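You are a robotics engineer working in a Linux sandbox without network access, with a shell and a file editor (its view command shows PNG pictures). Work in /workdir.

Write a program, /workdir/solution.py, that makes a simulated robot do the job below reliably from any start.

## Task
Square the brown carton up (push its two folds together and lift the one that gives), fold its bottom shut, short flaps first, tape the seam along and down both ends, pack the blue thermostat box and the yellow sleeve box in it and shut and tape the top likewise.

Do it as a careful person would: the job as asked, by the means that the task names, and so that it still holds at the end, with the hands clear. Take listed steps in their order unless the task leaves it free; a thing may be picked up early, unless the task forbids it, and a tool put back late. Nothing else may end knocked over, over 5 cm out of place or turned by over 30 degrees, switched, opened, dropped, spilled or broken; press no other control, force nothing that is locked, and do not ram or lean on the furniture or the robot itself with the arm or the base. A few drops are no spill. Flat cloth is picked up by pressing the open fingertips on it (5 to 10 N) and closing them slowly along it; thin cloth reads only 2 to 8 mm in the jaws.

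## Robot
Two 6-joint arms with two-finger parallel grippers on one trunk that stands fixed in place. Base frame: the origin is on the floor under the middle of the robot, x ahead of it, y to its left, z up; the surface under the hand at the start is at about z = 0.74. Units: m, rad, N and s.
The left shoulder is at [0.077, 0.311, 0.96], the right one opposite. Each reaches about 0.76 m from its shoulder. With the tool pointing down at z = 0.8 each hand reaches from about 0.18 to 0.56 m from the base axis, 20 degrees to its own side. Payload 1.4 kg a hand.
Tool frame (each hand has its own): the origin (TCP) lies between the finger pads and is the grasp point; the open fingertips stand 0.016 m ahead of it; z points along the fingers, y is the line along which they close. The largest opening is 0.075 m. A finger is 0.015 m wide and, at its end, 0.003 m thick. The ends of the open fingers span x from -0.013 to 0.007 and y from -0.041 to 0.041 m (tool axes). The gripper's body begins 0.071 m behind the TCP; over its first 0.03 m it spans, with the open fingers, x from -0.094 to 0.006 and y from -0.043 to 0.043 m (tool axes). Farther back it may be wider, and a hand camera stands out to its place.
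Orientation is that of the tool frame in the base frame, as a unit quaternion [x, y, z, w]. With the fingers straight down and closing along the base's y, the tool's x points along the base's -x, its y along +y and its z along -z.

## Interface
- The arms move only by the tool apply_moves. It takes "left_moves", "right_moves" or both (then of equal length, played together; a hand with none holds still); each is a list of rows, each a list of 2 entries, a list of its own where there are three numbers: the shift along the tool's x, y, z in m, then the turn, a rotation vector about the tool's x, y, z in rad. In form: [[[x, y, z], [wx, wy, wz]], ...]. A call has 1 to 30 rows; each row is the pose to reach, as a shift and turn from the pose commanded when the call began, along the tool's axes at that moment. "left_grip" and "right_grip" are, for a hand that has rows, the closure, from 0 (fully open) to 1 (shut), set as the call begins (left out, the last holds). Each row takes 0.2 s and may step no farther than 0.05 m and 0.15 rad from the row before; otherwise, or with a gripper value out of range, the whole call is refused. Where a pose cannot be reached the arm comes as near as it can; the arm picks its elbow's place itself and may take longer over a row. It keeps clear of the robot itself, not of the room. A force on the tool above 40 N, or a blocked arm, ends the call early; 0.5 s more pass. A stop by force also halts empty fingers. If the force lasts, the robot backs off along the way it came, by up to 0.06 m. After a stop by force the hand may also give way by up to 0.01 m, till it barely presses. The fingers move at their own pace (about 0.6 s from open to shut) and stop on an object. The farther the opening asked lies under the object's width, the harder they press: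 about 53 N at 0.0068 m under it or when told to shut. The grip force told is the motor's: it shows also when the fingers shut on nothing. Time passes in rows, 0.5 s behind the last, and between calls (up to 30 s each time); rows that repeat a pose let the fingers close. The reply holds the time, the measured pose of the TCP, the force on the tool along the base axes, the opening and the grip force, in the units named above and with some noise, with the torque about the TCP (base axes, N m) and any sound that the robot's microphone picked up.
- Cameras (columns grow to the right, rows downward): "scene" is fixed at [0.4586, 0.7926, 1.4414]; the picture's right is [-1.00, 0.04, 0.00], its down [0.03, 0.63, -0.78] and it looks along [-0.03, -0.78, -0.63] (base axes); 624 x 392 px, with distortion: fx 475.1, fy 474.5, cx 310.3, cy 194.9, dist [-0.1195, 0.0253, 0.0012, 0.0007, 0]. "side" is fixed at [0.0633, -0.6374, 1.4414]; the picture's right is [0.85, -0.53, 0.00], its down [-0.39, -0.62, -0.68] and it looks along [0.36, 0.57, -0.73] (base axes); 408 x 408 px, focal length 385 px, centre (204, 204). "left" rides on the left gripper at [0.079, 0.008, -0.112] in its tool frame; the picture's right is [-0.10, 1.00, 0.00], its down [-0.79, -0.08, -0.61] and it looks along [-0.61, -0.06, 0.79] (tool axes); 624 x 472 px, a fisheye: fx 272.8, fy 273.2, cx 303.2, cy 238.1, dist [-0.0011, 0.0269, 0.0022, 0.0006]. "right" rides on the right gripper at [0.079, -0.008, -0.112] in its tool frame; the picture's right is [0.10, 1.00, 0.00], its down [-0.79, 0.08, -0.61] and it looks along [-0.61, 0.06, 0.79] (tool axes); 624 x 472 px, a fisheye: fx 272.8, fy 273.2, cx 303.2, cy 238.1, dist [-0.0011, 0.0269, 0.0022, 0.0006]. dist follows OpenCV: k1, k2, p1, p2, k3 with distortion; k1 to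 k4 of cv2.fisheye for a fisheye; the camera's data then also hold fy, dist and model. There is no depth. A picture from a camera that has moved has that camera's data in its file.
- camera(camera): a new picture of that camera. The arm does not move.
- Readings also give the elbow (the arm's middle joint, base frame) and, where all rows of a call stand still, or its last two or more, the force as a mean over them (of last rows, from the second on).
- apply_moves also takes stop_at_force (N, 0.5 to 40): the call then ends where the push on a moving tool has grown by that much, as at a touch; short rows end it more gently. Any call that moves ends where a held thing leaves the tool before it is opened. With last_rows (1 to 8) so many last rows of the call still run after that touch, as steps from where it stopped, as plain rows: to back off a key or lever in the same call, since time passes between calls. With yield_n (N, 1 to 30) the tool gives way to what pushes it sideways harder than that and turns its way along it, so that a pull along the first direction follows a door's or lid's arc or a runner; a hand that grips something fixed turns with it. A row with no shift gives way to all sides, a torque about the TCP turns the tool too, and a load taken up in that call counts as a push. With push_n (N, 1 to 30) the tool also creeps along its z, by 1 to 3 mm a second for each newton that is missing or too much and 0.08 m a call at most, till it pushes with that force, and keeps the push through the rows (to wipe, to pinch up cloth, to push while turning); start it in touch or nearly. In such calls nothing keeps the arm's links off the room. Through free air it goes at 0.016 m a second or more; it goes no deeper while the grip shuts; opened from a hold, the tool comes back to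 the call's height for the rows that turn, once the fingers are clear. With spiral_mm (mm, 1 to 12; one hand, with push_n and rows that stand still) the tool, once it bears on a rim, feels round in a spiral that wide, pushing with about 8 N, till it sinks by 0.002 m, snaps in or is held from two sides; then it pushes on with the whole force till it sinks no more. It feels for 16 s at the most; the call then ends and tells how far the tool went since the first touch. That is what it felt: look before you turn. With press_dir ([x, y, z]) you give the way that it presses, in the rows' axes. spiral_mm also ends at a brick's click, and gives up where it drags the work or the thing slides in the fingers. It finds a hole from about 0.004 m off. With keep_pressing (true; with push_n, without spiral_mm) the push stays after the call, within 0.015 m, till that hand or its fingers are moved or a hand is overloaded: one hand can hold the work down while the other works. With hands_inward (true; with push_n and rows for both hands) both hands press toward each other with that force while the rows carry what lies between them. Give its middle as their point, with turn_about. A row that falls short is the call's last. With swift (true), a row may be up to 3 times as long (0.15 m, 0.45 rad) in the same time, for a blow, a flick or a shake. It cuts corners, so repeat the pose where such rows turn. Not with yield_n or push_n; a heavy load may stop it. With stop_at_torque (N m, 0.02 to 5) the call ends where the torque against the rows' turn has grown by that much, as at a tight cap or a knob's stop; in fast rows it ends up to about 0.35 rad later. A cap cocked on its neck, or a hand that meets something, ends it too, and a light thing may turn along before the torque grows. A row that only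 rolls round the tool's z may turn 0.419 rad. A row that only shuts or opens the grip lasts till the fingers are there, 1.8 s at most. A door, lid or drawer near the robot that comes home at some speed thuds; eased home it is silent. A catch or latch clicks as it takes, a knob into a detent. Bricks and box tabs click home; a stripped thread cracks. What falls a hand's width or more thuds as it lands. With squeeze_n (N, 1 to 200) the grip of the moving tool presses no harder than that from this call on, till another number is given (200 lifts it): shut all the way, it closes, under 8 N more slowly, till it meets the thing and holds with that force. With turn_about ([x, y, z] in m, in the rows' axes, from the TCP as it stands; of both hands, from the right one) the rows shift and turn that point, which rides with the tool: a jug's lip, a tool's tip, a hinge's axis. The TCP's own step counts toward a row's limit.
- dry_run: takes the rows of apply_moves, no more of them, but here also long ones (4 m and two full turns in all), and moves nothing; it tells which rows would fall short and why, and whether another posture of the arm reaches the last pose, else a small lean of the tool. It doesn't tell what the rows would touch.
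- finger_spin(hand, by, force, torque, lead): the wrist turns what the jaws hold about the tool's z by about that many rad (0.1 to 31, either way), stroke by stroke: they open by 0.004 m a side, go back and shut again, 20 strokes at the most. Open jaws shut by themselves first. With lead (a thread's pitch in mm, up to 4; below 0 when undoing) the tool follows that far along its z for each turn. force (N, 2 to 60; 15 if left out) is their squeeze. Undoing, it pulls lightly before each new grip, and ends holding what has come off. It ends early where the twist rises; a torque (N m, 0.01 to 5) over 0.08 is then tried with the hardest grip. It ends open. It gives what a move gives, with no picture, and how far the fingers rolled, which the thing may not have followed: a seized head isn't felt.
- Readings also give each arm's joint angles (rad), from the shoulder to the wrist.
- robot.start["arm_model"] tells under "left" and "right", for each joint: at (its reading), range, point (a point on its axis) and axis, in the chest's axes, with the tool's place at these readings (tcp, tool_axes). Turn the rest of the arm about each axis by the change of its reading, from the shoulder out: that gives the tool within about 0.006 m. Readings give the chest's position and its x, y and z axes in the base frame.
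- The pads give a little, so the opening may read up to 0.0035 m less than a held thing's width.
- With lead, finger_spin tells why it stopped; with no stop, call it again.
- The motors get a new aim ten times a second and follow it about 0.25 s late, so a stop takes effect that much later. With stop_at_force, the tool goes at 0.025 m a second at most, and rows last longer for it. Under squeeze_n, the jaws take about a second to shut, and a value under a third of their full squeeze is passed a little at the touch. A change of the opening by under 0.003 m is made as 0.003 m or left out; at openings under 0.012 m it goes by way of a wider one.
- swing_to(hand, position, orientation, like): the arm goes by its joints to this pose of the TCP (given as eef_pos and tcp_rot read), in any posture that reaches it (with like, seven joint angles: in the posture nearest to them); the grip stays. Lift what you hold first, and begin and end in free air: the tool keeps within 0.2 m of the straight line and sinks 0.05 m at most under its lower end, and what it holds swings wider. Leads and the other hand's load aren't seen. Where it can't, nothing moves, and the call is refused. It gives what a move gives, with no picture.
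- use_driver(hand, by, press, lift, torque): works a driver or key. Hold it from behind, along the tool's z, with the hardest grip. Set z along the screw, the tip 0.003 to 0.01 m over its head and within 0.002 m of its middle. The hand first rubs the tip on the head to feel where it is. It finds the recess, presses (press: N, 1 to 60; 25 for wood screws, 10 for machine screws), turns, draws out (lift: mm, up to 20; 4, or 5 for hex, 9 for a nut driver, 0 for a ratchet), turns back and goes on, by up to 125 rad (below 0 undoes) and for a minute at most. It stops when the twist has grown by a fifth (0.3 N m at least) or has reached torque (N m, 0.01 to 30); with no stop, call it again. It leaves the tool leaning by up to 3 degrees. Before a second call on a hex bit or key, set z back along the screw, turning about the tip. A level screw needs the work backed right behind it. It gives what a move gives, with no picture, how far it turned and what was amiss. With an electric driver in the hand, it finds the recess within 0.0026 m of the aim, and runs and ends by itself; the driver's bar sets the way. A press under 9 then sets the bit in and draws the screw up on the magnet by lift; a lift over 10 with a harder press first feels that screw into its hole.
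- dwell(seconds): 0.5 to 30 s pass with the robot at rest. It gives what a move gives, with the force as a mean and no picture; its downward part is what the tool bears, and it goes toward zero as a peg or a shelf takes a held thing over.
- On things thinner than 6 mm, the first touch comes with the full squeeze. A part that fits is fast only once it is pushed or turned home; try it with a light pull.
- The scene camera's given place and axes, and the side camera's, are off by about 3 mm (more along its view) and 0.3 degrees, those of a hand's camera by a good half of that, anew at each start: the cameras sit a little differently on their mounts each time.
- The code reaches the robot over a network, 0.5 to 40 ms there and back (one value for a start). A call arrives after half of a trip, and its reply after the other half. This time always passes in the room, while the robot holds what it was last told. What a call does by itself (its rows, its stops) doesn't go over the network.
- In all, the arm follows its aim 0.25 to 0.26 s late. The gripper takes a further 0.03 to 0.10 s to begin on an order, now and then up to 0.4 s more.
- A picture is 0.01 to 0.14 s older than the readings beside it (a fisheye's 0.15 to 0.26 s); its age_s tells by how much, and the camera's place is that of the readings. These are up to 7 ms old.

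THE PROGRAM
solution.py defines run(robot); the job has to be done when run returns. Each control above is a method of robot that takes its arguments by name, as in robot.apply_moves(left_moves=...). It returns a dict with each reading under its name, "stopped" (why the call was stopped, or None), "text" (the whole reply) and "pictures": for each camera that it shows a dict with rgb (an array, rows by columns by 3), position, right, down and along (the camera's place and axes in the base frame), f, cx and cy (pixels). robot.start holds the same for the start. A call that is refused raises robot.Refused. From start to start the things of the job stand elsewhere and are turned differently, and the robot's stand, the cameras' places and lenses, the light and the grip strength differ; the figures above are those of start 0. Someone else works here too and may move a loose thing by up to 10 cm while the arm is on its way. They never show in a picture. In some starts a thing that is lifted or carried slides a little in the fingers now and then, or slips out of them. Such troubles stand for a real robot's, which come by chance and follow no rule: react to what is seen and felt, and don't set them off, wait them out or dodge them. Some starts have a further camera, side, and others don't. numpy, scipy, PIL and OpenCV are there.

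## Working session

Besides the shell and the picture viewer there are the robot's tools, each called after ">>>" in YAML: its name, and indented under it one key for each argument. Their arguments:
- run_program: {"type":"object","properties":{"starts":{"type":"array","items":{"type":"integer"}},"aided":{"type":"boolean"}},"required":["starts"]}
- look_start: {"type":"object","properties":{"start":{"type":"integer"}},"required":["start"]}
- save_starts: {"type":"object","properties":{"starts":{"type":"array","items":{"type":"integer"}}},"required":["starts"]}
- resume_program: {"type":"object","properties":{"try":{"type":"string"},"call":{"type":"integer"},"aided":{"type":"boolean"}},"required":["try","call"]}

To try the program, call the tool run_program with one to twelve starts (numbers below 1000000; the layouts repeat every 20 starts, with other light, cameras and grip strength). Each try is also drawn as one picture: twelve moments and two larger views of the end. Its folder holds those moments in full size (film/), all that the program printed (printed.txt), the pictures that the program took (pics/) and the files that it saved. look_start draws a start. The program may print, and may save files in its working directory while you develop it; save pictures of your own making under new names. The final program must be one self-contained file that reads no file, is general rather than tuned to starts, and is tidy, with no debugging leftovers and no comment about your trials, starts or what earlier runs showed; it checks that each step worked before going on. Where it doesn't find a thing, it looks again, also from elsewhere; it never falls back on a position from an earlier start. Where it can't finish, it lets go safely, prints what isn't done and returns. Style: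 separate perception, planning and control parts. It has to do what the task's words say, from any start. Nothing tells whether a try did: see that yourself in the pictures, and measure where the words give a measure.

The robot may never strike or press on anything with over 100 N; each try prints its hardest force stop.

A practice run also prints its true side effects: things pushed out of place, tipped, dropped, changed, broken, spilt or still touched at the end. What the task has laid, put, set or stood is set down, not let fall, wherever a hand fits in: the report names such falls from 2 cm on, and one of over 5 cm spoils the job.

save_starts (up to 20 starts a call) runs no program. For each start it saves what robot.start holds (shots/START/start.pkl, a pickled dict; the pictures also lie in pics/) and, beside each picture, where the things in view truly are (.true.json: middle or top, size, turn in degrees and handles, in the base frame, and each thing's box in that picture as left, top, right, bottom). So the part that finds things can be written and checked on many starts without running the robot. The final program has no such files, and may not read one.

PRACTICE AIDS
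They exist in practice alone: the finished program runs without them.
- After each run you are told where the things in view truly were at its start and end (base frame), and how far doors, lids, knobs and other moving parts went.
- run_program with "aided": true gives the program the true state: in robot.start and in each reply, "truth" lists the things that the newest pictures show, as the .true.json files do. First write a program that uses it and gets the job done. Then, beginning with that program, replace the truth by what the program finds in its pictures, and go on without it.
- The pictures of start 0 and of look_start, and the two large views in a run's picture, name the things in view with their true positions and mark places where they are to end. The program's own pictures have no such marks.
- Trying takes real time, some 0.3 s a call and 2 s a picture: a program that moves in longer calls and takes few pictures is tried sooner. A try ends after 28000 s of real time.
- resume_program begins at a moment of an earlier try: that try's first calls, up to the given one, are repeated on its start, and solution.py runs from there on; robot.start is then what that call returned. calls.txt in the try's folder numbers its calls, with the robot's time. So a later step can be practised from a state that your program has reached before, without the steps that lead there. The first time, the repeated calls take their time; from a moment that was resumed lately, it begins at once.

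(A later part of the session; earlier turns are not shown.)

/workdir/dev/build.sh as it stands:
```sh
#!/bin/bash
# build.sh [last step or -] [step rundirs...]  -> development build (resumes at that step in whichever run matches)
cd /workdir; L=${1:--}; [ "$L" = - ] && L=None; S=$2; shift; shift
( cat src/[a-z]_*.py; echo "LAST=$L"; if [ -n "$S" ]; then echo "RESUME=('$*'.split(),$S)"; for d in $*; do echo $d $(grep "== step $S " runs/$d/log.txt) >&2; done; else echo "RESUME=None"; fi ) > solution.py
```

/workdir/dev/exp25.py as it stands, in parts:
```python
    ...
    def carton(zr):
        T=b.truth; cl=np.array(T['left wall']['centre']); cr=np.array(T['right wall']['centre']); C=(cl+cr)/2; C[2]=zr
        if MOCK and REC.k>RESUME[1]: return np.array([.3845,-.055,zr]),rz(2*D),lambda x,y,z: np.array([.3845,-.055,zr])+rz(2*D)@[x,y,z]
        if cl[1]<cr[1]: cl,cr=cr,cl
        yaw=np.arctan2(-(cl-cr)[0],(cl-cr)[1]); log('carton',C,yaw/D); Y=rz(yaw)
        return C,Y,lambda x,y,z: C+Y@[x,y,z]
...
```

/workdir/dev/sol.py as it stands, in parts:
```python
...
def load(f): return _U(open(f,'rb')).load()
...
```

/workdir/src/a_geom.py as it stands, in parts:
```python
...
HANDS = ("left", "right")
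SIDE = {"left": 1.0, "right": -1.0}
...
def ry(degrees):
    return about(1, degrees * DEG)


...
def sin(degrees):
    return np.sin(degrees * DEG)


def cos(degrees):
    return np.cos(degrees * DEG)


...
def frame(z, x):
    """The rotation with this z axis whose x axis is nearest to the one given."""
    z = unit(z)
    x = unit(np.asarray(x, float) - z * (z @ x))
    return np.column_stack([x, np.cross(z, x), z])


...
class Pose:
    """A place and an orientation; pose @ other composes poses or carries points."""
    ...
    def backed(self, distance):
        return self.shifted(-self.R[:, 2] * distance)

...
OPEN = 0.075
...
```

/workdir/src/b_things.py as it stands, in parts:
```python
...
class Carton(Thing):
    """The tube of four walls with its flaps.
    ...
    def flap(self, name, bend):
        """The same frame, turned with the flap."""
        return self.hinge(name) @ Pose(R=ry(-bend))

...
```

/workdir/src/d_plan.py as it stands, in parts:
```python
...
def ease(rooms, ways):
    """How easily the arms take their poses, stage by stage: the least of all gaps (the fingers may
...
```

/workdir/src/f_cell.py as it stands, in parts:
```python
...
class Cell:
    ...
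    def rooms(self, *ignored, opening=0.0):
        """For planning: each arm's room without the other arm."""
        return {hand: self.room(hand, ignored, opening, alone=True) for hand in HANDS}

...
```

```bash
cd /workdir; cat dev/sol.py; cat dev/mock3.py dev/mock_extra.py; cat dev/opt_tape.py
```

```text
# loads the built solution for offline use:  exec(open('/workdir/dev/sol.py').read())
import os,pickle,glob,json,time
os.makedirs('/tmp/w',exist_ok=True); os.chdir('/tmp/w')
exec(compile(open('/workdir/solution.py').read(),'/workdir/solution.py','exec'))
_s=open('/workdir/dev/lib.py').read(); exec(_s[_s.index('def rq('):])
def log(*a): print(*a)
def load(f): return _U(open(f,'rb')).load()
def load_fit(run,n):
    d=load(f'/workdir/runs/{run}/fit{n}.pkl'); P=[]
    for m in d['pics']:
        k=m['data'].get('call',0); f=glob.glob(f"/workdir/runs/*_start{run.split('start')[1]}/pics/{k:03d}_{m['name']}.png"); f=[x for x in sorted(f) if x.split('/')[3]<=run][-1]
        p=Picture(m['name'],dict(m['data'],rgb=cv2.imread(f)[:,:,::-1]),m['camera'],m['doubt'],m['spheres']); p.screens=m['screens']; p.usable=np.unpackbits(m['usable'])[:p.usable.size].reshape(p.usable.shape).astype(np.float32); P.append(p)
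    d['P']=P; return d
def show_fits(items,cols=3,scale=.8,only=None):
    ims=[]
    for run,n in items:
        d=load_fit(run,n)
        ims+=[label(draw(p,d['thing'].blocks(),c,scale,mask=False),f"{run[:3]}/{run.split('start')[1]} fit{n} {p.name}") for p,c in zip(d['P'],d['cameras']) if not only or p.name in only]
    sheet(ims,cols)

def why(rooms, ways):
    B=[]
    for h,way in ways.items():
        r=rooms[h]; q=np.array([r.arm.joints(p) for p in way]); M=np.minimum(q-JOINT_LOW,JOINT_HIGH-q); i,j=np.unravel_index(M.argmin(),M.shape)
        C,R=r.arm.spheres(q,r.tool_spheres); B.append((C,R)); o=f'{h}: margin {M.min():.2f} (pose {i} joint {j})'
        G={'shelf':SHELF.distance(C)-R,'table':C[...,2]-TABLE+.025-R}
        if r.blocks: G['blocks']=np.min([b.distance(C) for b in r.blocks],axis=0)-R
        for n,g in G.items(): i,j=np.unravel_index(g.argmin(),g.shape); o+=f' {n} {g.min():.3f} (p{i} s{j})'
        print(o)
    if len(B)==2:
        (a,ra),(b,rb)=B; d=np.linalg.norm(a[:,:,None]-b[:,None],axis=-1)-ra[:,None]-rb; print('arms %.3f'%d.min(),np.unravel_index(d.argmin(),d.shape))
"""offline check of planning: perfect arms, perfect sight.  mock3.py STARTS"""
import sys,pickle,numpy as np,os,json,time
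from scipy.spatial.transform import Rotation as Rot
L=json.load(open('/workdir/dev/layouts.json')); src=open('/workdir/solution.py').read()
def one(a):
    d=f'/tmp/mock/{a}'; os.system(f'rm -rf {d}'); os.makedirs(d); os.chdir(d)
    ns={}; exec(compile(src,'/workdir/solution.py','exec'),ns); ns['RESUME']=None; Pose=ns['Pose']; lay=L[str(a)]; cellbox=[]; low={}
    class M:
        class Refused(Exception): pass
        def __init__(s):
            s.start=pickle.load(open(f'/workdir/shots/{a}/start.pkl','rb')); s.cur={k:v for k,v in s.start.items() if k!='pictures'}; s.cur.update(text='heard: rip snap',stopped=None)
        def apply_moves(s,**k):
            Q={}
            for h in('left','right'):
                Q[h]=np.delete(s.cur[h+'_joint angles'],2)[None]
                if h+'_moves' in k:
                    P=Pose(s.cur[h+'_eef_pos'],Rot.from_quat(s.cur[h+'_tcp_rot']).as_matrix()); W=[P@Pose(d,Rot.from_rotvec(w).as_matrix()) for d,w in k[h+'_moves']]
                    for u,v in zip([P]+W,W):
                        dd,aa=u.apart(v); assert dd<.05 and aa<8.59,('row',dd,aa)
                    Q[h]=np.array([ns['IDEAL'][h].joints(x) for x in W]); q=Q[h][-1]; P=W[-1]; m=ns['joint_margin'](Q[h]).min(); low['margin']=min(low.get('margin',(9,)),(round(m,2),ns['_D']['k']))
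                    s.cur[h+'_eef_pos']=list(P.p); s.cur[h+'_tcp_rot']=Rot.from_matrix(P.R).as_quat().tolist(); s.cur[h+'_joint angles']=[q[0],q[1],0,*q[2:]]
                    if h+'_grip' in k:
                        w=.075*(1-k[h+'_grip'])
                        if w<.01 and cellbox:
                            c=cellbox[0]
                            if c.held[h]: w=s.cur[h+'_gripper_width']
                            elif s.cur[h+'_gripper_width']>.02:
                                for n,t in c.things.items():
                                    if min(b.distance(P.p) for b in t.solids())<.003: w=max(w,.054 if 'box' in n else .022 if 'gun' in n else .003)
                        s.cur[h+'_gripper_width']=w
                    s.cur['clock']+=.2*len(W)*(h=='left' or 'left_moves' not in k)
            if cellbox:
                c=cellbox[0]; S={}
                for h in Q:
                    r=c.room(h,[n for n in c.things if n!='leaflet'],alone=True); r.blocks=c.things['leaflet'].solids() if 'leaflet' in c.things else []
                    low['fixed']=min(low.get('fixed',(9,)),(round(r.gap(Q[h],0).min(),3),ns['_D']['k'],h)); S[h]=r.arm.spheres(Q[h],r.tool_spheres)
                (A,ra),(B,rb)=S.values(); low['arms']=min(low.get('arms',(9,)),(round((np.linalg.norm(A[:,:,None]-B[:,None],axis=-1)-ra[:,None]-rb).min(),3),ns['_D']['k']))
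            s.cur['clock']+=.5; return dict(s.cur)
        def camera(s,camera): return dict(pictures={camera:{}})
        def dwell(s,seconds): return dict(s.cur)
    def put(cell,n,t): x,y,yaw=lay[n]; cell.things[n]=t.but(x=x,y=y,yaw=yaw)
    def survey(cell): cellbox.append(cell); put(cell,'carton',ns['FLAT']); put(cell,'leaflet',ns['Leaflet']())
    def calibrate(cell):
        if os.environ.get('CAL'):
          for h in ('right','left'):
            cell.rest(ns['OTHER'][h]); P,_=ns['viewpoints'](cell.room(h),cell.eyes.mounts[h],cell.things['carton'].pose.p,far=.45 if h=='left' else .36,steepness=32); ns['log']('views',len(P))
            for q in ns['spread_out'](P,cell.body.q[h],5): cell.travel(h,q)
    def find_things(cell):
        put(cell,'tape gun',ns['Gun']()); cell.unknown=[]
        for n,c in ns['BOXES'].items(): put(cell,n,ns['Box'](name=n,colour=c))
    ns['STEPS'][:3]=[survey,calibrate,find_things]; C=ns['Cell']
    C.look=lambda s,name,*a,**k: s.things[name]; C.measure=lambda s,t,*a,**k: t[0]; C.seek=C.measure; ns['Eyes'].take=lambda s,*n:[]
    ns['feel_and_look']=lambda cell,h,*a,**k: cell.held[h]
    if os.path.exists('/workdir/dev/mock_extra.py'): exec(open('/workdir/dev/mock_extra.py').read(),ns)
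    t=time.time(); ns['run'](M()); print('start',a,ns['_D']['k'],'calls',round(ns['_D']['clock']),'s robot',round(time.time()-t),'s cpu',low,flush=True)
if __name__=='__main__':
    import multiprocessing as mp
    A=sys.argv[1:] if sys.argv[1]!='all' else range(20)
    with mp.Pool(2,maxtasksperchild=1) as p: p.map(one,A,1)
_true_up=true_up
def true_up(cell):
    look=Cell.look; n=[0]
    def fake(s,name,*a,**k):
        n[0]+=1
        if n[0]>1: s.things[name]=s.things[name].sheared(90.,'far')
        return s.things[name]
    Cell.look=fake; _true_up(cell); Cell.look=look
def pinch_card(cell,hand): cell.body.grip([hand],1); cell.engaged.add(hand); return True
_D['truth']={n:0 for n in BOXES}
exec(open('/workdir/dev/sol.py').read()); exec(open('/workdir/dev/fake.py').read())
import sys
under=float(sys.argv[1]); leaf={'t':(.49,-.12,1),'u':(.51,-.23,-15),'m':(.56,-.27,-7),'f':(.62,-.26,-4)}[sys.argv[2]]
c.things={'leaflet':Leaflet(x=leaf[0],y=leaf[1],yaw=leaf[2])}
NOSE_DOWN=np.array([[0,0,-1],[0,-1,0],[-1,0,0.]])
def gun_at(k,y,z,lean):
    R=k.rim.R@rx(-lean)@NOSE_DOWN; return Pose(k.rim@[0,y,z]-R@ROLLER,R)
GS=np.vstack([b.spheres() for b in Gun(origin=Pose()).solids()]); HS=hand_spheres(.022); RL=c.rooms()['left']; BL=c.obstacles()
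L=52
def ev(v,show=False):
    xc,yc,yaw,t,gx,a,el,roll,kx,ky,ah=v
    k=Carton(x=xc,y=yc,yaw=yaw,under=under,near=42,far=42,left=88,right=88); gr=Pose([gx,-.017,.024],frame([sin(t),0,-cos(t)],X)); gi=gr.inv()
    RR=Room(IDEAL['right'],np.vstack([HS,np.c_[gi@GS[:,:3],GS[:,3]]]),BL); rooms={'left':RL,'right':RR}
    w1=[gun_at(k,*p)@gr for p in [(-.15,.03,10),(-.13,-.06,10),(-.12,.02,10),(-.01,.015,-5)]]; w2=[gun_at(k,*p)@gr for p in [(.04,.015,15),(.095,.015,L),(.123,.01,L),(.12,-.06,L),(.13,-.06,32)]]
    R=k.rim.R@frame(heading(ah,57),Z); hold=Pose(k.rim@[0,.06,0]-R@((BAR_TIP+BAR_HEEL)/2),R)
    R=k.rim.R@frame(heading(a,el),Z)@rz(-roll); keep=tip_at(k.rim@[kx,ky,0],R)
    qr=np.array([IDEAL['right'].joints(p) for p in w1+w2]); ql=np.array([IDEAL['left'].joints(p) for p in (hold,hold.raised(.075),keep,keep.raised(.03))])
    mr=joint_margin(qr).min(); ml=joint_margin(ql).min(); gr_=RR.gap(qr).min(); gl=RL.gap(ql).min()
    A,ra=IDEAL['left'].spheres(ql,RL.tool_spheres); B,rb=IDEAL['right'].spheres(qr,RR.tool_spheres)
    d=lambda a,b:(np.linalg.norm(a[:,None]-b.reshape(-1,3)[None],axis=-1)-ra[:,None]-np.tile(rb,len(b))).min()
    gh=d(A[0],B[3:4]); gk=d(A[2],B[3:])
    low=(A[2][ra>.012][:,2]-ra[ra>.012]).min()-k.rim.p[2]
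    lf=-(c.things['leaflet'].board.inv()@np.vstack([b.corners() for b in k.blocks()]))[:,0].max()
    sc=[mr/.18,gr_/.03,ml/.13,gl/.025,gh/.025,gk/.035,abs(cos(ah))/.8,(low+.01)/.018,lf/.018]
    if show: print(under,sys.argv[2],'%.2f'%min(sc),np.round(v,3).tolist(),np.round(sc,1))
    return min(sc)+0.02*np.minimum(sc,2).mean()
lo=np.array([.33,-.28,5,-10,-.09,-220,30,-90,.03,-.0,-200]); hi=np.array([.47,0,70,35,-.058,-100,80,90,.06,.085,-130])
for seed,m in enumerate(([.40,-.1,45,15,-.062,-150,58,0,.05,.05,-155],[.41,-.18,22,15,-.062,-150,58,0,.05,.05,-150])):
  rng=np.random.default_rng(seed); m=np.array(m,float); sd=(hi-lo)*.12
  for it in range(26):
    V=np.clip(m+sd*rng.standard_normal((50,11)),lo,hi); V[0]=m; f=np.array([ev(v) for v in V]); e=V[np.argsort(-f)[:10]]; m=e.mean(0); sd=.7*sd+.3*e.std(0)*1.2
  ev(e[0],True)
```

```bash
cd /workdir && cat dev/fake.py; dev/build.sh - ; dev/sp <<'E'
c=load('/workdir/runs/054_start19/step8.pkl')[0]
def log(*a): pass
def grip(carton,name,bend,pitch,lead=0,back=0,skew=0):
    tool = Pose([0, -0.092, 0.054], ry(-lead) @ frame([0, cos(pitch), -sin(pitch)], -Z))
    return (carton.flap(name, bend) @ tool).backed(back)
for under,places in ((0,[(.347,-.07,12),(.345,-.1,6),(.36,-.08,20)]),(90,[(.35,-.04,15),(.35,-.05,12),(.37,-.06,25)])):
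  for pl in places:
    k=Carton(x=pl[0],y=pl[1],yaw=pl[2],under=under,left=90,right=90,near=44)
    wide=c.rooms('carton',opening=OPEN); shut=c.rooms('carton')
    L=grip(k,'near',44,20)
    for pitch in (0,10,20,30,40):
        way=[grip(k,'far',0,pitch,0,b) for b in (.05,0)]+[grip(k,'far',b,pitch) for b in (25,38,52,66,82)]
        print(under,pl,pitch,round(ease({'left':shut['left'],'right':wide['right']},{'left':[L]*2,'right':way[:2]}),3),round(ease(shut,{'left':[L]*5,'right':way[2:]}),3))
    why(shut,{'left':[L]*7,'right':[grip(k,'far',0,20,0,b) for b in (.05,0)]+[grip(k,'far',b,20) for b in (25,38,52,66,82)]})
E
```

```text
import types
class C(Cell):
    def __init__(s): 
        s.body=types.SimpleNamespace(arms=dict(IDEAL),opening={h:0 for h in HANDS}); s.things={}; s.held={h:None for h in HANDS}; s.unknown=[]
c=C()
0 (0.347, -0.07, 12) 0 -0.108 -0.081
0 (0.347, -0.07, 12) 10 -0.07 -0.105
0 (0.347, -0.07, 12) 20 -0.041 -0.037
0 (0.347, -0.07, 12) 30 -0.021 0.001
0 (0.347, -0.07, 12) 40 -0.01 -0.017
left: margin 0.45 (pose 0 joint 4) shelf 0.076 (p0 s44) table 0.194 (p0 s44) blocks 0.135 (p0 s44)
right: margin -0.34 (pose 0 joint 3) shelf 0.101 (p0 s0) table 0.172 (p6 s37) blocks 0.210 (p0 s44)
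arms 0.167 (5, 18, 18)
0 (0.345, -0.1, 6) 0 -0.108 -0.074
0 (0.345, -0.1, 6) 10 -0.064 -0.111
0 (0.345, -0.1, 6) 20 -0.036 -0.052
0 (0.345, -0.1, 6) 30 -0.017 -0.003
0 (0.345, -0.1, 6) 40 -0.005 -0.026
left: margin 0.41 (pose 0 joint 4) shelf 0.092 (p0 s44) table 0.195 (p0 s44) blocks 0.137 (p0 s44)
right: margin -0.47 (pose 5 joint 5) shelf 0.104 (p0 s0) table 0.172 (p6 s37) blocks 0.188 (p0 s44)
arms 0.167 (5, 18, 18)
0 (0.36, -0.08, 20) 0 -0.141 -0.097
0 (0.36, -0.08, 20) 10 -0.116 -0.106
0 (0.36, -0.08, 20) 20 -0.083 -0.101
0 (0.36, -0.08, 20) 30 -0.058 -0.033
0 (0.36, -0.08, 20) 40 -0.041 0.006
left: margin 0.61 (pose 0 joint 2) shelf 0.067 (p0 s44) table 0.195 (p0 s44) blocks 0.147 (p0 s44)
right: margin -0.97 (pose 4 joint 5) shelf 0.087 (p0 s0) table 0.149 (p6 s17) blocks 0.183 (p0 s44)
arms 0.167 (5, 18, 18)
90 (0.35, -0.04, 15) 0 -0.108 -0.069
90 (0.35, -0.04, 15) 10 -0.056 -0.105
90 (0.35, -0.04, 15) 20 -0.016 -0.008
90 (0.35, -0.04, 15) 30 0.008 -0.043
90 (0.35, -0.04, 15) 40 0.02 -0.061
left: margin 0.44 (pose 0 joint 4) shelf 0.034 (p0 s44) table 0.121 (p0 s44) blocks 0.066 (p0 s44)
right: margin -0.12 (pose 0 joint 5) shelf 0.068 (p6 s14) table 0.099 (p6 s37) blocks 0.178 (p0 s44)
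arms 0.167 (5, 18, 18)
90 (0.35, -0.05, 12) 0 -0.108 -0.069
90 (0.35, -0.05, 12) 10 -0.055 -0.108
90 (0.35, -0.05, 12) 20 -0.014 -0.02
90 (0.35, -0.05, 12) 30 0.013 -0.052
90 (0.35, -0.05, 12) 40 0.024 -0.07
left: margin 0.40 (pose 0 joint 4) shelf 0.045 (p0 s44) table 0.121 (p0 s44) blocks 0.062 (p0 s44)
right: margin -0.20 (pose 6 joint 3) shelf 0.054 (p6 s14) table 0.099 (p6 s37) blocks 0.185 (p0 s44)
arms 0.167 (5, 18, 18)
90 (0.37, -0.06, 25) 0 -0.134 -0.095
90 (0.37, -0.06, 25) 10 -0.107 -0.107
90 (0.37, -0.06, 25) 20 -0.083 -0.105
90 (0.37, -0.06, 25) 30 -0.046 -0.04
90 (0.37, -0.06, 25) 40 -0.023 -0.014
left: margin 0.46 (pose 0 joint 2) shelf 0.018 (p0 s44) table 0.121 (p0 s44) blocks 0.087 (p0 s44)
right: margin -1.01 (pose 4 joint 5) shelf 0.073 (p0 s0) table 0.075 (p6 s17) blocks 0.129 (p0 s44)
arms 0.167 (5, 18, 18)
```

```bash
cd /workdir && sed -n '/def /,$p' dev/exp11.py | tail -60
```

```text
    b.go('right',*jway('right',b.cmd['right'],up(G,0.1)),up(pre,0.06),pre,grip=0); b.cam('right')
    b.go('right',up(G,-0.018),G,step=0.01); b.grip('right',1,5); st('shut')
    ye=-0.16
    b.go('right',*[grasp([xe,y,.74],phi,bend) for xe,y,phi,bend in ((.48,-0.2,20,15),(.36,ye,45,0),(.29,ye,60,0),(.29,ye,75,-3),(.29,ye,90,-5))],step=0.012,turn=0.04); st('B','side')
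    Rl=frame([0.4,-0.5,-1],[-1,-1,0])
    yl=ye+0.01+0.105; zr=0.9165
    def fl(a,r=0.062): return tip([0.335,yl-r*np.sin(a*D)+0.004*np.cos(a*D),zr+r*np.cos(a*D)+0.004*np.sin(a*D)],Rl)
    P=tip([0.36,yl+0.10,0.978],Rl); b.go('left',P); b.cam('left')
    b.go('left',fl(0),step=0.008); st(0,'side'); b.cam('left')
    # live from 49
    b.go('left',tip([0.335,yl-0.008,0.978],Rl),tip([0.335,yl+0.04,0.978],Rl),step=0.008); st('left off','side')
    b.grip('right',0); b.go('right',(b.cmd['right'][0]+[-0.01,0,0.035],b.cmd['right'][1])); st('free','side')
    T=b.truth; cl=np.array(T['left wall']['centre']); cr=np.array(T['right wall']['centre']); cl[2]=cr[2]=0.9165; log(cl,cr)
    Rl=frame([0.3,-0.2,-1],[-1,0,0]); Rr=frame([0.3,0.2,-1],[-1,0,0])
    def fl(h,a,r=0.06,lag=0.008):
        s=SG[h]; n=np.array([0,s,0]); c=(cl if s<0 else cr)
        return tip(c+n*(r*np.sin(a*D)+(lag-0.006)*np.cos(a*D))+[0,0,r*np.cos(a*D)+0.002*np.sin(a*D)],Rl if s<0 else Rr)
    b.go('right',(fl('right',-40)[0]+[0,-0.03,0.07],Rr))
    b.both([fl('left',-30)],[fl('right',-30)],1,1)
    def arc(a0,a1,r=0.06):
        A=np.linspace(a0,a1,int(abs(a1-a0)/6)+1)[1:]; b.play({h:[fl(h,a,r) for a in A] for h in SG}); st(a1,'side')
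    arc(-30,30); arc(30,60); arc(60,90,0.05); b.cam('left'); b.cam('right'); arc(90,20,0.05);  arc(20,110,0.045); arc(110,130,0.04); b.cam('right'); arc(130,20,0.045); b.cam('right')
    # live from 74
    T=b.truth; cl=np.array(T['left wall']['centre']); cr=np.array(T['right wall']['centre']); cl[2]=cr[2]=0.9165; log(cl,cr)
    Y=rz(5*D); RR={'left':Y@frame([0.4,-0.1,-1],[-1,0,0]),'right':Y@frame([0.15,0,-1],[-1,0,0])}
    def at(h,inw,z): return tip((cl if h=='left' else cr)+Y@[0,SG[h]*inw,z],RR[h])
    b.both([at('left',0,0.05)],[at('right',0,0.05)],0,0)
    b.both([at('left',0.003,0.0),at('left',0.0,-0.025)],[at('right',0.003,0.0),at('right',0.0,-0.025)],step=0.008); st('in','side')
    b.play({h:[b.cmd[h]]*8 for h in SG},{h:1 for h in SG},squeeze_n=15); st('pinch','side')
    # live from 79
    Cn=np.array([0.38,-0.04,0.9165]); Co=(cl+cr)/2; Yn=rz(-5*D)
    mv=lambda P,dz: (Cn+Yn@(P[0]-Co)+[0,0,dz],Yn@P[1])
    P={h:b.cmd[h] for h in SG}
    b.both(*[[up(P[h],0.012),mv(P[h],0.012),mv(P[h],0)] for h in SG],step=0.015); st('moved','side')
    b.play({h:[b.cmd[h]]*4 for h in SG},{h:0 for h in SG},squeeze_n=200)
    b.both(*[[up(b.cmd[h],0.06),(b.cmd[h][0]+[-0.02,-0.08*SG[h],0.08],ry(-8*D)@b.cmd[h][1])] for h in SG],step=0.015); st('out','side')
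    zr=0.9165
    def carton(zr):
        T=b.truth; cl=np.array(T['left wall']['centre']); cr=np.array(T['right wall']['centre']); C=(cl+cr)/2; C[2]=zr
        if MOCK and REC.k>RESUME[1]: return np.array([.3845,-.055,zr]),rz(2*D),lambda x,y,z: np.array([.3845,-.055,zr])+rz(2*D)@[x,y,z]
        if cl[1]<cr[1]: cl,cr=cr,cl
        yaw=np.arctan2(-(cl-cr)[0],(cl-cr)[1]); log('carton',C,yaw/D); Y=rz(yaw)
        return C,Y,lambda x,y,z: C+Y@[x,y,z]
    def long_flaps(zr):
        C,Y,W=carton(zr)
        def fg(h,th,back=0,r=0.054,inset=0.012,lead=0):
            which,end,pitch=(-1,1,8) if h=='left' else (1,-1,22)
            out=Y@[which,0,0]; ax=Y@[0,end,0]; d=np.array([0,0,1.])*np.cos(th*D)-out*np.sin(th*D)
            z=-ax*np.cos(pitch*D)-d*np.sin(pitch*D); x=ax*np.sin(pitch*D)-d*np.cos(pitch*D)
            L=rv(np.cross([0,0,1.],-out)*lead*D); return C+out*0.076+ax*(0.105-inset)+d*r-L@z*back,L@frame(z,x)
        b.both(*[jway(h,b.cmd[h],fg(h,0,0.045,lead=18 if h=='right' else 0)) for h in SG]); b.cam('left'); b.cam('right')
        b.both(*[[fg(h,0,lead=15 if h=='right' else 0)] for h in SG],step=0.01)
        b.play({h:[b.cmd[h]]*5 for h in SG},{h:1 for h in SG}); st('grip','side')
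        def roll(a0,a1,b0,b1,n=8):
            b.play({'left':[fg('left',a) for a in np.linspace(a0,a1,n+1)[1:]],'right':[fg('right',a) for a in np.linspace(b0,b1,n+1)[1:]]}); st((a1,b1),'side')
        roll(0,25,12,25,4); roll(25,55,25,55,5); roll(55,80,55,50,4); b.cam('left'); b.cam('right'); robot.dwell(seconds=30); 
        b.go('left',fg('left',65),fg('left',55),grip=0.6,step=0.01); b.go('left',fg('left',50,0.06),step=0.01); st('left off','side')
        b.go('right',*[fg('right',a) for a in (56,62,68,74)]); st('far','side'); b.cam('right')
        b.go('right',*[fg('right',a) for a in (66,58,50,42)]); b.go('right',fg('right',42,0.06),grip=0.6,step=0.01); st('off','side'); robot.dwell(seconds=20); st('off','side'); b.cam('left')
    long_flaps(zr)
```

```bash
cd /workdir && dev/sp <<'E'
c=load('/workdir/runs/054_start19/step8.pkl')[0]
def log(*a): pass
def grip(carton,name,bend,pitch,lead=0,back=0,skew=0):
    s=1 if name=='far' else -1
    tool = Pose([0, s*0.092, 0.054], ry(-lead) @ frame([0, -s*cos(pitch), -sin(pitch)], -Z))
    return (carton.flap(name, bend) @ tool).backed(back)
for under,places in ((0,[(.347,-.07,12),(.345,-.1,6),(.36,-.08,20)]),(90,[(.35,-.04,15),(.35,-.05,12),(.37,-.06,25)])):
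  for pl in places:
    k=Carton(x=pl[0],y=pl[1],yaw=pl[2],under=under,left=90,right=90,near=44)
    wide=c.rooms('carton',opening=OPEN); shut=c.rooms('carton')
    o=[]
    for pitch in (0,10,20,30,40):
        way=[grip(k,'far',0,pitch,0,b) for b in (.05,0)]+[grip(k,'far',b,pitch) for b in (25,38,52,66,82)]
        o.append((pitch,round(ease(wide,{'left':way[:2]}),3),round(ease(shut,{'left':way[2:]}),3)))
    print(under,pl,o)
    why(shut,{'left':[grip(k,'far',0,10,0,b) for b in (.05,0)]+[grip(k,'far',b,10) for b in (25,38,52,66,82)]})
for under,pl in ((0,(.35,-.1,38)),(0,(.4,-.08,46)),(90,(.342,-.176,31)),(90,(.39,-.118,38)),(90,(.418,-.06,49))):
    k=Carton(x=pl[0],y=pl[1],yaw=pl[2],under=under,left=90,right=90,near=44)
    print(under,pl,[(n,p,round(ease(shut,{'left':[grip(k,n,44,p,0,b) for b in (0,.06)]}),3)) for n in('near','far') for p in (10,20)])
E
```

```text
0 (0.347, -0.07, 12) [(0, 0.035, -0.022), (10, 0.041, -0.02), (20, 0.054, -0.017), (30, 0.069, -0.01), (40, 0.082, -0.001)]
left: margin -0.15 (pose 6 joint 3) shelf 0.045 (p6 s14) table 0.172 (p6 s36) blocks 0.111 (p1 s44)
0 (0.345, -0.1, 6) [(0, 0.032, -0.011), (10, 0.038, -0.009), (20, 0.051, -0.007), (30, 0.066, -0.003), (40, 0.075, 0.004)]
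left: margin -0.04 (pose 6 joint 3) shelf 0.053 (p6 s14) table 0.172 (p6 s36) blocks 0.117 (p1 s44)
0 (0.36, -0.08, 20) [(0, 0.032, -0.024), (10, 0.06, -0.02), (20, 0.07, -0.014), (30, 0.082, -0.005), (40, 0.096, 0.007)]
left: margin -0.15 (pose 6 joint 3) shelf 0.044 (p6 s14) table 0.172 (p6 s36) blocks 0.112 (p1 s44)
90 (0.35, -0.04, 15) [(0, -0.003, -0.063), (10, 0.037, -0.066), (20, 0.051, -0.065), (30, 0.067, -0.059), (40, 0.083, -0.048)]
left: margin -0.61 (pose 6 joint 3) shelf -0.028 (p6 s14) table 0.098 (p6 s36) blocks 0.037 (p1 s44)
90 (0.35, -0.05, 12) [(0, 0.002, -0.056), (10, 0.035, -0.059), (20, 0.049, -0.059), (30, 0.065, -0.054), (40, 0.081, -0.045)]
left: margin -0.54 (pose 6 joint 3) shelf -0.019 (p6 s14) table 0.098 (p6 s36) blocks 0.037 (p1 s44)
90 (0.37, -0.06, 25) [(0, -0.013, -0.063), (10, 0.037, -0.06), (20, 0.054, -0.053), (30, 0.071, -0.042), (40, 0.091, -0.027)]
left: margin -0.55 (pose 6 joint 3) shelf -0.030 (p6 s14) table 0.098 (p6 s36) blocks 0.037 (p1 s44)
0 (0.35, -0.1, 38) [('near', 10, 0.014), ('near', 20, 0.03), ('far', 10, 0.014), ('far', 20, 0.031)]
0 (0.4, -0.08, 46) [('near', 10, 0.019), ('near', 20, 0.034), ('far', 10, 0.021), ('far', 20, 0.038)]
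90 (0.342, -0.176, 31) [('near', 10, -0.036), ('near', 20, -0.018), ('far', 10, 0.002), ('far', 20, 0.04)]
90 (0.39, -0.118, 38) [('near', 10, -0.03), ('near', 20, -0.005), ('far', 10, -0.004), ('far', 20, 0.032)]
90 (0.418, -0.06, 49) [('near', 10, -0.03), ('near', 20, -0.005), ('far', 10, -0.009), ('far', 20, 0.026)]
```

```bash
cd /workdir && dev/sp <<'E'
c=load('/workdir/runs/054_start19/step8.pkl')[0]
def log(*a): pass
def grip(carton,name,bend,pitch,lead=0,back=0,hand='left',up=1):
    s=(1 if name=='far' else -1)*SIDE[hand]
    tool = Pose([0, s*0.092, 0.058], ry(-lead) @ frame([0, -s*cos(pitch), -sin(pitch)], up*Z))
    return (carton.flap(name, bend) @ tool).backed(back)
wide=c.rooms('carton',opening=OPEN); shut=c.rooms('carton')
for hand in HANDS:
 for under,places in ((0,[(.347,-.07,12),(.345,-.1,6),(.36,-.08,20)]),(90,[(.35,-.04,15),(.35,-.05,12),(.37,-.06,25)])):
  for pl in places:
    k=Carton(x=pl[0],y=pl[1],yaw=pl[2],under=under,left=90,right=90,near=44)
    o=[]
    for pitch in (-10,0,10,20,30):
        way=[grip(k,'far',0,pitch,0,b,hand) for b in (.05,0)]+[grip(k,'far',b,pitch,hand=hand) for b in (25,38,52,66,82)]
        o.append((pitch,round(ease(wide,{hand:way[:2]}),3),round(ease(shut,{hand:way[2:]}),3)))
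    print(hand,under,pl,o)
    why(shut,{hand:[grip(k,'far',0,10,0,b,hand) for b in (.05,0)]+[grip(k,'far',b,10,hand=hand) for b in (25,38,52,66,82)]})
for under,pl in ((0,(.35,-.1,38)),(0,(.4,-.08,46)),(90,(.342,-.176,31)),(90,(.39,-.118,38)),(90,(.418,-.06,49))):
    k=Carton(x=pl[0],y=pl[1],yaw=pl[2],under=under,left=90,right=90,near=44)
    print(under,pl,[(n,p,round(ease(shut,{'left':[grip(k,n,44,p,0,b) for b in (0,.06)]}),3)) for n in('far',) for p in (0,10,20)])
E
```

```text
left 0 (0.347, -0.07, 12) [(-10, -0.081, -0.094), (0, -0.108, -0.065), (10, -0.078, -0.042), (20, -0.053, -0.028), (30, -0.037, -0.02)]
left: margin -0.77 (pose 1 joint 5) shelf 0.073 (p6 s14) table 0.161 (p6 s33) blocks 0.104 (p6 s33)
left 0 (0.345, -0.1, 6) [(-10, -0.079, -0.098), (0, -0.108, -0.065), (10, -0.075, -0.04), (20, -0.049, -0.024), (30, -0.032, -0.016)]
left: margin -0.74 (pose 1 joint 5) shelf 0.087 (p6 s44) table 0.161 (p6 s33) blocks 0.109 (p6 s16)
left 0 (0.36, -0.08, 20) [(-10, -0.09, -0.084), (0, -0.108, -0.065), (10, -0.088, -0.049), (20, -0.07, -0.039), (30, -0.056, -0.034)]
left: margin -0.87 (pose 1 joint 5) shelf 0.057 (p6 s14) table 0.161 (p6 s33) blocks 0.107 (p6 s33)
left 90 (0.35, -0.04, 15) [(-10, -0.088, -0.097), (0, -0.108, -0.065), (10, -0.076, -0.041), (20, -0.05, -0.049), (30, -0.033, -0.056)]
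left: margin -0.75 (pose 1 joint 5) shelf 0.023 (p6 s44) table 0.087 (p6 s33) blocks 0.024 (p6 s33)
left 90 (0.35, -0.05, 12) [(-10, -0.083, -0.099), (0, -0.108, -0.065), (10, -0.074, -0.039), (20, -0.046, -0.041), (30, -0.03, -0.048)]
left: margin -0.73 (pose 1 joint 5) shelf 0.032 (p6 s44) table 0.087 (p6 s33) blocks 0.029 (p6 s33)
left 90 (0.37, -0.06, 25) [(-10, -0.092, -0.083), (0, -0.108, -0.065), (10, -0.09, -0.051), (20, -0.073, -0.053), (30, -0.06, -0.055)]
left: margin -0.89 (pose 1 joint 5) shelf 0.014 (p6 s14) table 0.087 (p6 s33) blocks 0.034 (p6 s33)
right 0 (0.347, -0.07, 12) [(-10, -0.126, -0.116), (0, -0.084, -0.075), (10, -0.052, -0.042), (20, -0.028, 0.0), (30, -0.013, 0.015)]
right: margin -0.44 (pose 0 joint 3) shelf 0.090 (p0 s0) table 0.131 (p6 s17) blocks 0.158 (p0 s17)
right 0 (0.345, -0.1, 6) [(-10, -0.115, -0.105), (0, -0.074, -0.066), (10, -0.045, -0.036), (20, -0.023, -0.001), (30, -0.009, 0.013)]
right: margin -0.37 (pose 0 joint 3) shelf 0.093 (p0 s0) table 0.131 (p6 s17) blocks 0.135 (p0 s17)
right 0 (0.36, -0.08, 20) [(-10, -0.143, -0.13), (0, -0.12, -0.097), (10, -0.091, -0.069), (20, -0.066, -0.023), (30, -0.047, 0.004)]
right: margin -0.84 (pose 0 joint 3) shelf 0.074 (p0 s0) table 0.131 (p6 s17) blocks 0.121 (p0 s14)
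right 90 (0.35, -0.04, 15) [(-10, -0.136, -0.124), (0, -0.082, -0.071), (10, -0.037, -0.02), (20, -0.006, 0.004), (30, 0.011, -0.002)]
right: margin -0.30 (pose 0 joint 3) shelf 0.081 (p0 s0) table 0.060 (p6 s17) blocks 0.122 (p0 s14)
right 90 (0.35, -0.05, 12) [(-10, -0.132, -0.118), (0, -0.074, -0.065), (10, -0.03, -0.008), (20, -0.0, 0.005), (30, 0.017, -0.009)]
right: margin -0.22 (pose 0 joint 3) shelf 0.083 (p0 s0) table 0.061 (p6 s17) blocks 0.135 (p0 s17)
right 90 (0.37, -0.06, 25) [(-10, -0.154, -0.145), (0, -0.118, -0.117), (10, -0.093, -0.076), (20, -0.073, -0.024), (30, -0.049, 0.003)]
right: margin -0.86 (pose 0 joint 3) shelf 0.059 (p1 s0) table 0.059 (p6 s17) blocks 0.079 (p6 s14)
0 (0.35, -0.1, 38) [('far', 0, -0.053), ('far', 10, -0.03), ('far', 20, -0.034)]
0 (0.4, -0.08, 46) [('far', 0, -0.047), ('far', 10, -0.032), ('far', 20, -0.037)]
90 (0.342, -0.176, 31) [('far', 0, -0.056), ('far', 10, -0.034), ('far', 20, -0.033)]
90 (0.39, -0.118, 38) [('far', 0, -0.064), ('far', 10, -0.044), ('far', 20, -0.032)]
90 (0.418, -0.06, 49) [('far', 0, -0.085), ('far', 10, -0.062), ('far', 20, -0.037)]
```

```bash
cd /workdir && dev/sp <<'E'
c=load('/workdir/runs/054_start19/step8.pkl')[0]
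def log(*a): pass
def grip(carton,name,bend,pitch,lead=0,back=0,hand='left',up=1):
    s=(1 if name=='far' else -1)*SIDE[hand]
    tool = Pose([0, s*0.092, 0.056], ry(-lead) @ frame([0, -s*cos(pitch), -sin(pitch)], up*Z))
    return (carton.flap(name, bend) @ tool).backed(back)
wide=c.rooms('carton',opening=OPEN); shut=c.rooms('carton')
for under in (0,90):
  res=[]
  for pl in product((.34,.37,.40),(-.16,-.12,-.08,-.04,0),(-10,0,10,20)):
    k=Carton(x=pl[0],y=pl[1],yaw=pl[2],under=under,left=90,right=90,near=44)
    el=ease(shut,{'left':[grip(k,'near',44,20,up=-1)]})
    best=[]
    for up,pitch,lead in product((1,-1),(20,30,40),(0,15)):
        way=[grip(k,'far',0,pitch,lead,b,'right',up) for b in (.05,0)]+[grip(k,'far',b,pitch,hand='right',up=up) for b in (25,52,80)]
        best.append((round(min(ease(wide,{'right':way[:2]}),ease(shut,{'right':way[2:]})),3),up,pitch,lead))
    res.append((min(el,max(best)[0]),pl,round(el,3),max(best),max(b for b in best if b[2]<=30)))
  res.sort(reverse=True)
  for r in res[:8]: print(under,r)
  for r in res: 
    if r[1] in ((.34,-.08,10),(.34,-.04,10),(.34,-.04,20),(.37,-.08,10)): print('  ',r)
E
```

```text
0 (0.026, (0.37, -0.04, 10), 0.032, (0.026, 1, 30, 15), (0.026, 1, 30, 15))
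0 (0.023724441515827754, (0.4, 0, 10), 0.024, (0.026, 1, 30, 15), (0.026, 1, 30, 15))
0 (0.023, (0.4, -0.04, 10), 0.03, (0.023, 1, 40, 15), (0.021, 1, 30, 15))
0 (0.023, (0.37, 0, 20), 0.04, (0.023, 1, 40, 15), (0.009, -1, 30, 15))
0 (0.023, (0.37, 0, 10), 0.025, (0.023, 1, 20, 15), (0.023, 1, 20, 15))
0 (0.023, (0.37, -0.08, 10), 0.04, (0.023, 1, 40, 15), (0.008, 1, 30, 15))
0 (0.022, (0.4, -0.16, -10), 0.023, (0.022, 1, 30, 15), (0.022, 1, 30, 15))
0 (0.021, (0.34, 0, 20), 0.043, (0.021, 1, 40, 15), (0.019, 1, 30, 15))
   (0.023, (0.37, -0.08, 10), 0.04, (0.023, 1, 40, 15), (0.008, 1, 30, 15))
   (0.02, (0.34, -0.08, 10), 0.044, (0.02, 1, 40, 15), (0.013, 1, 30, 15))
   (0.018, (0.34, -0.04, 20), 0.049, (0.018, 1, 40, 15), (0.002, 1, 30, 15))
   (0.018, (0.34, -0.04, 10), 0.034, (0.018, 1, 30, 15), (0.018, 1, 30, 15))
90 (0.022, (0.4, -0.04, 20), 0.048, (0.022, 1, 40, 15), (0.001, 1, 30, 15))
90 (0.021, (0.4, -0.12, 10), 0.045, (0.021, 1, 40, 15), (0.005, 1, 30, 15))
90 (0.02, (0.37, -0.08, 20), 0.037, (0.02, 1, 40, 15), (-0.002, 1, 30, 15))
90 (0.019, (0.37, 0, 20), 0.037, (0.019, 1, 30, 15), (0.019, 1, 30, 15))
90 (0.018, (0.4, 0, 20), 0.038, (0.018, 1, 30, 15), (0.018, 1, 30, 15))
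90 (0.017, (0.4, -0.08, 10), 0.038, (0.017, 1, 30, 15), (0.017, 1, 30, 15))
90 (0.016, (0.37, -0.08, 10), 0.04, (0.016, 1, 30, 15), (0.016, 1, 30, 15))
90 (0.015, (0.37, -0.12, 10), 0.049, (0.015, 1, 40, 15), (0.006, 1, 30, 15))
   (0.016, (0.37, -0.08, 10), 0.04, (0.016, 1, 30, 15), (0.016, 1, 30, 15))
   (0.011, (0.34, -0.08, 10), 0.044, (0.011, 1, 30, 15), (0.011, 1, 30, 15))
   (0.009, (0.34, -0.04, 10), 0.034, (0.009, 1, 20, 15), (0.009, 1, 20, 15))
   (0.006752117601232899, (0.34, -0.04, 20), 0.007, (0.014, 1, 30, 15), (0.014, 1, 30, 15))
```

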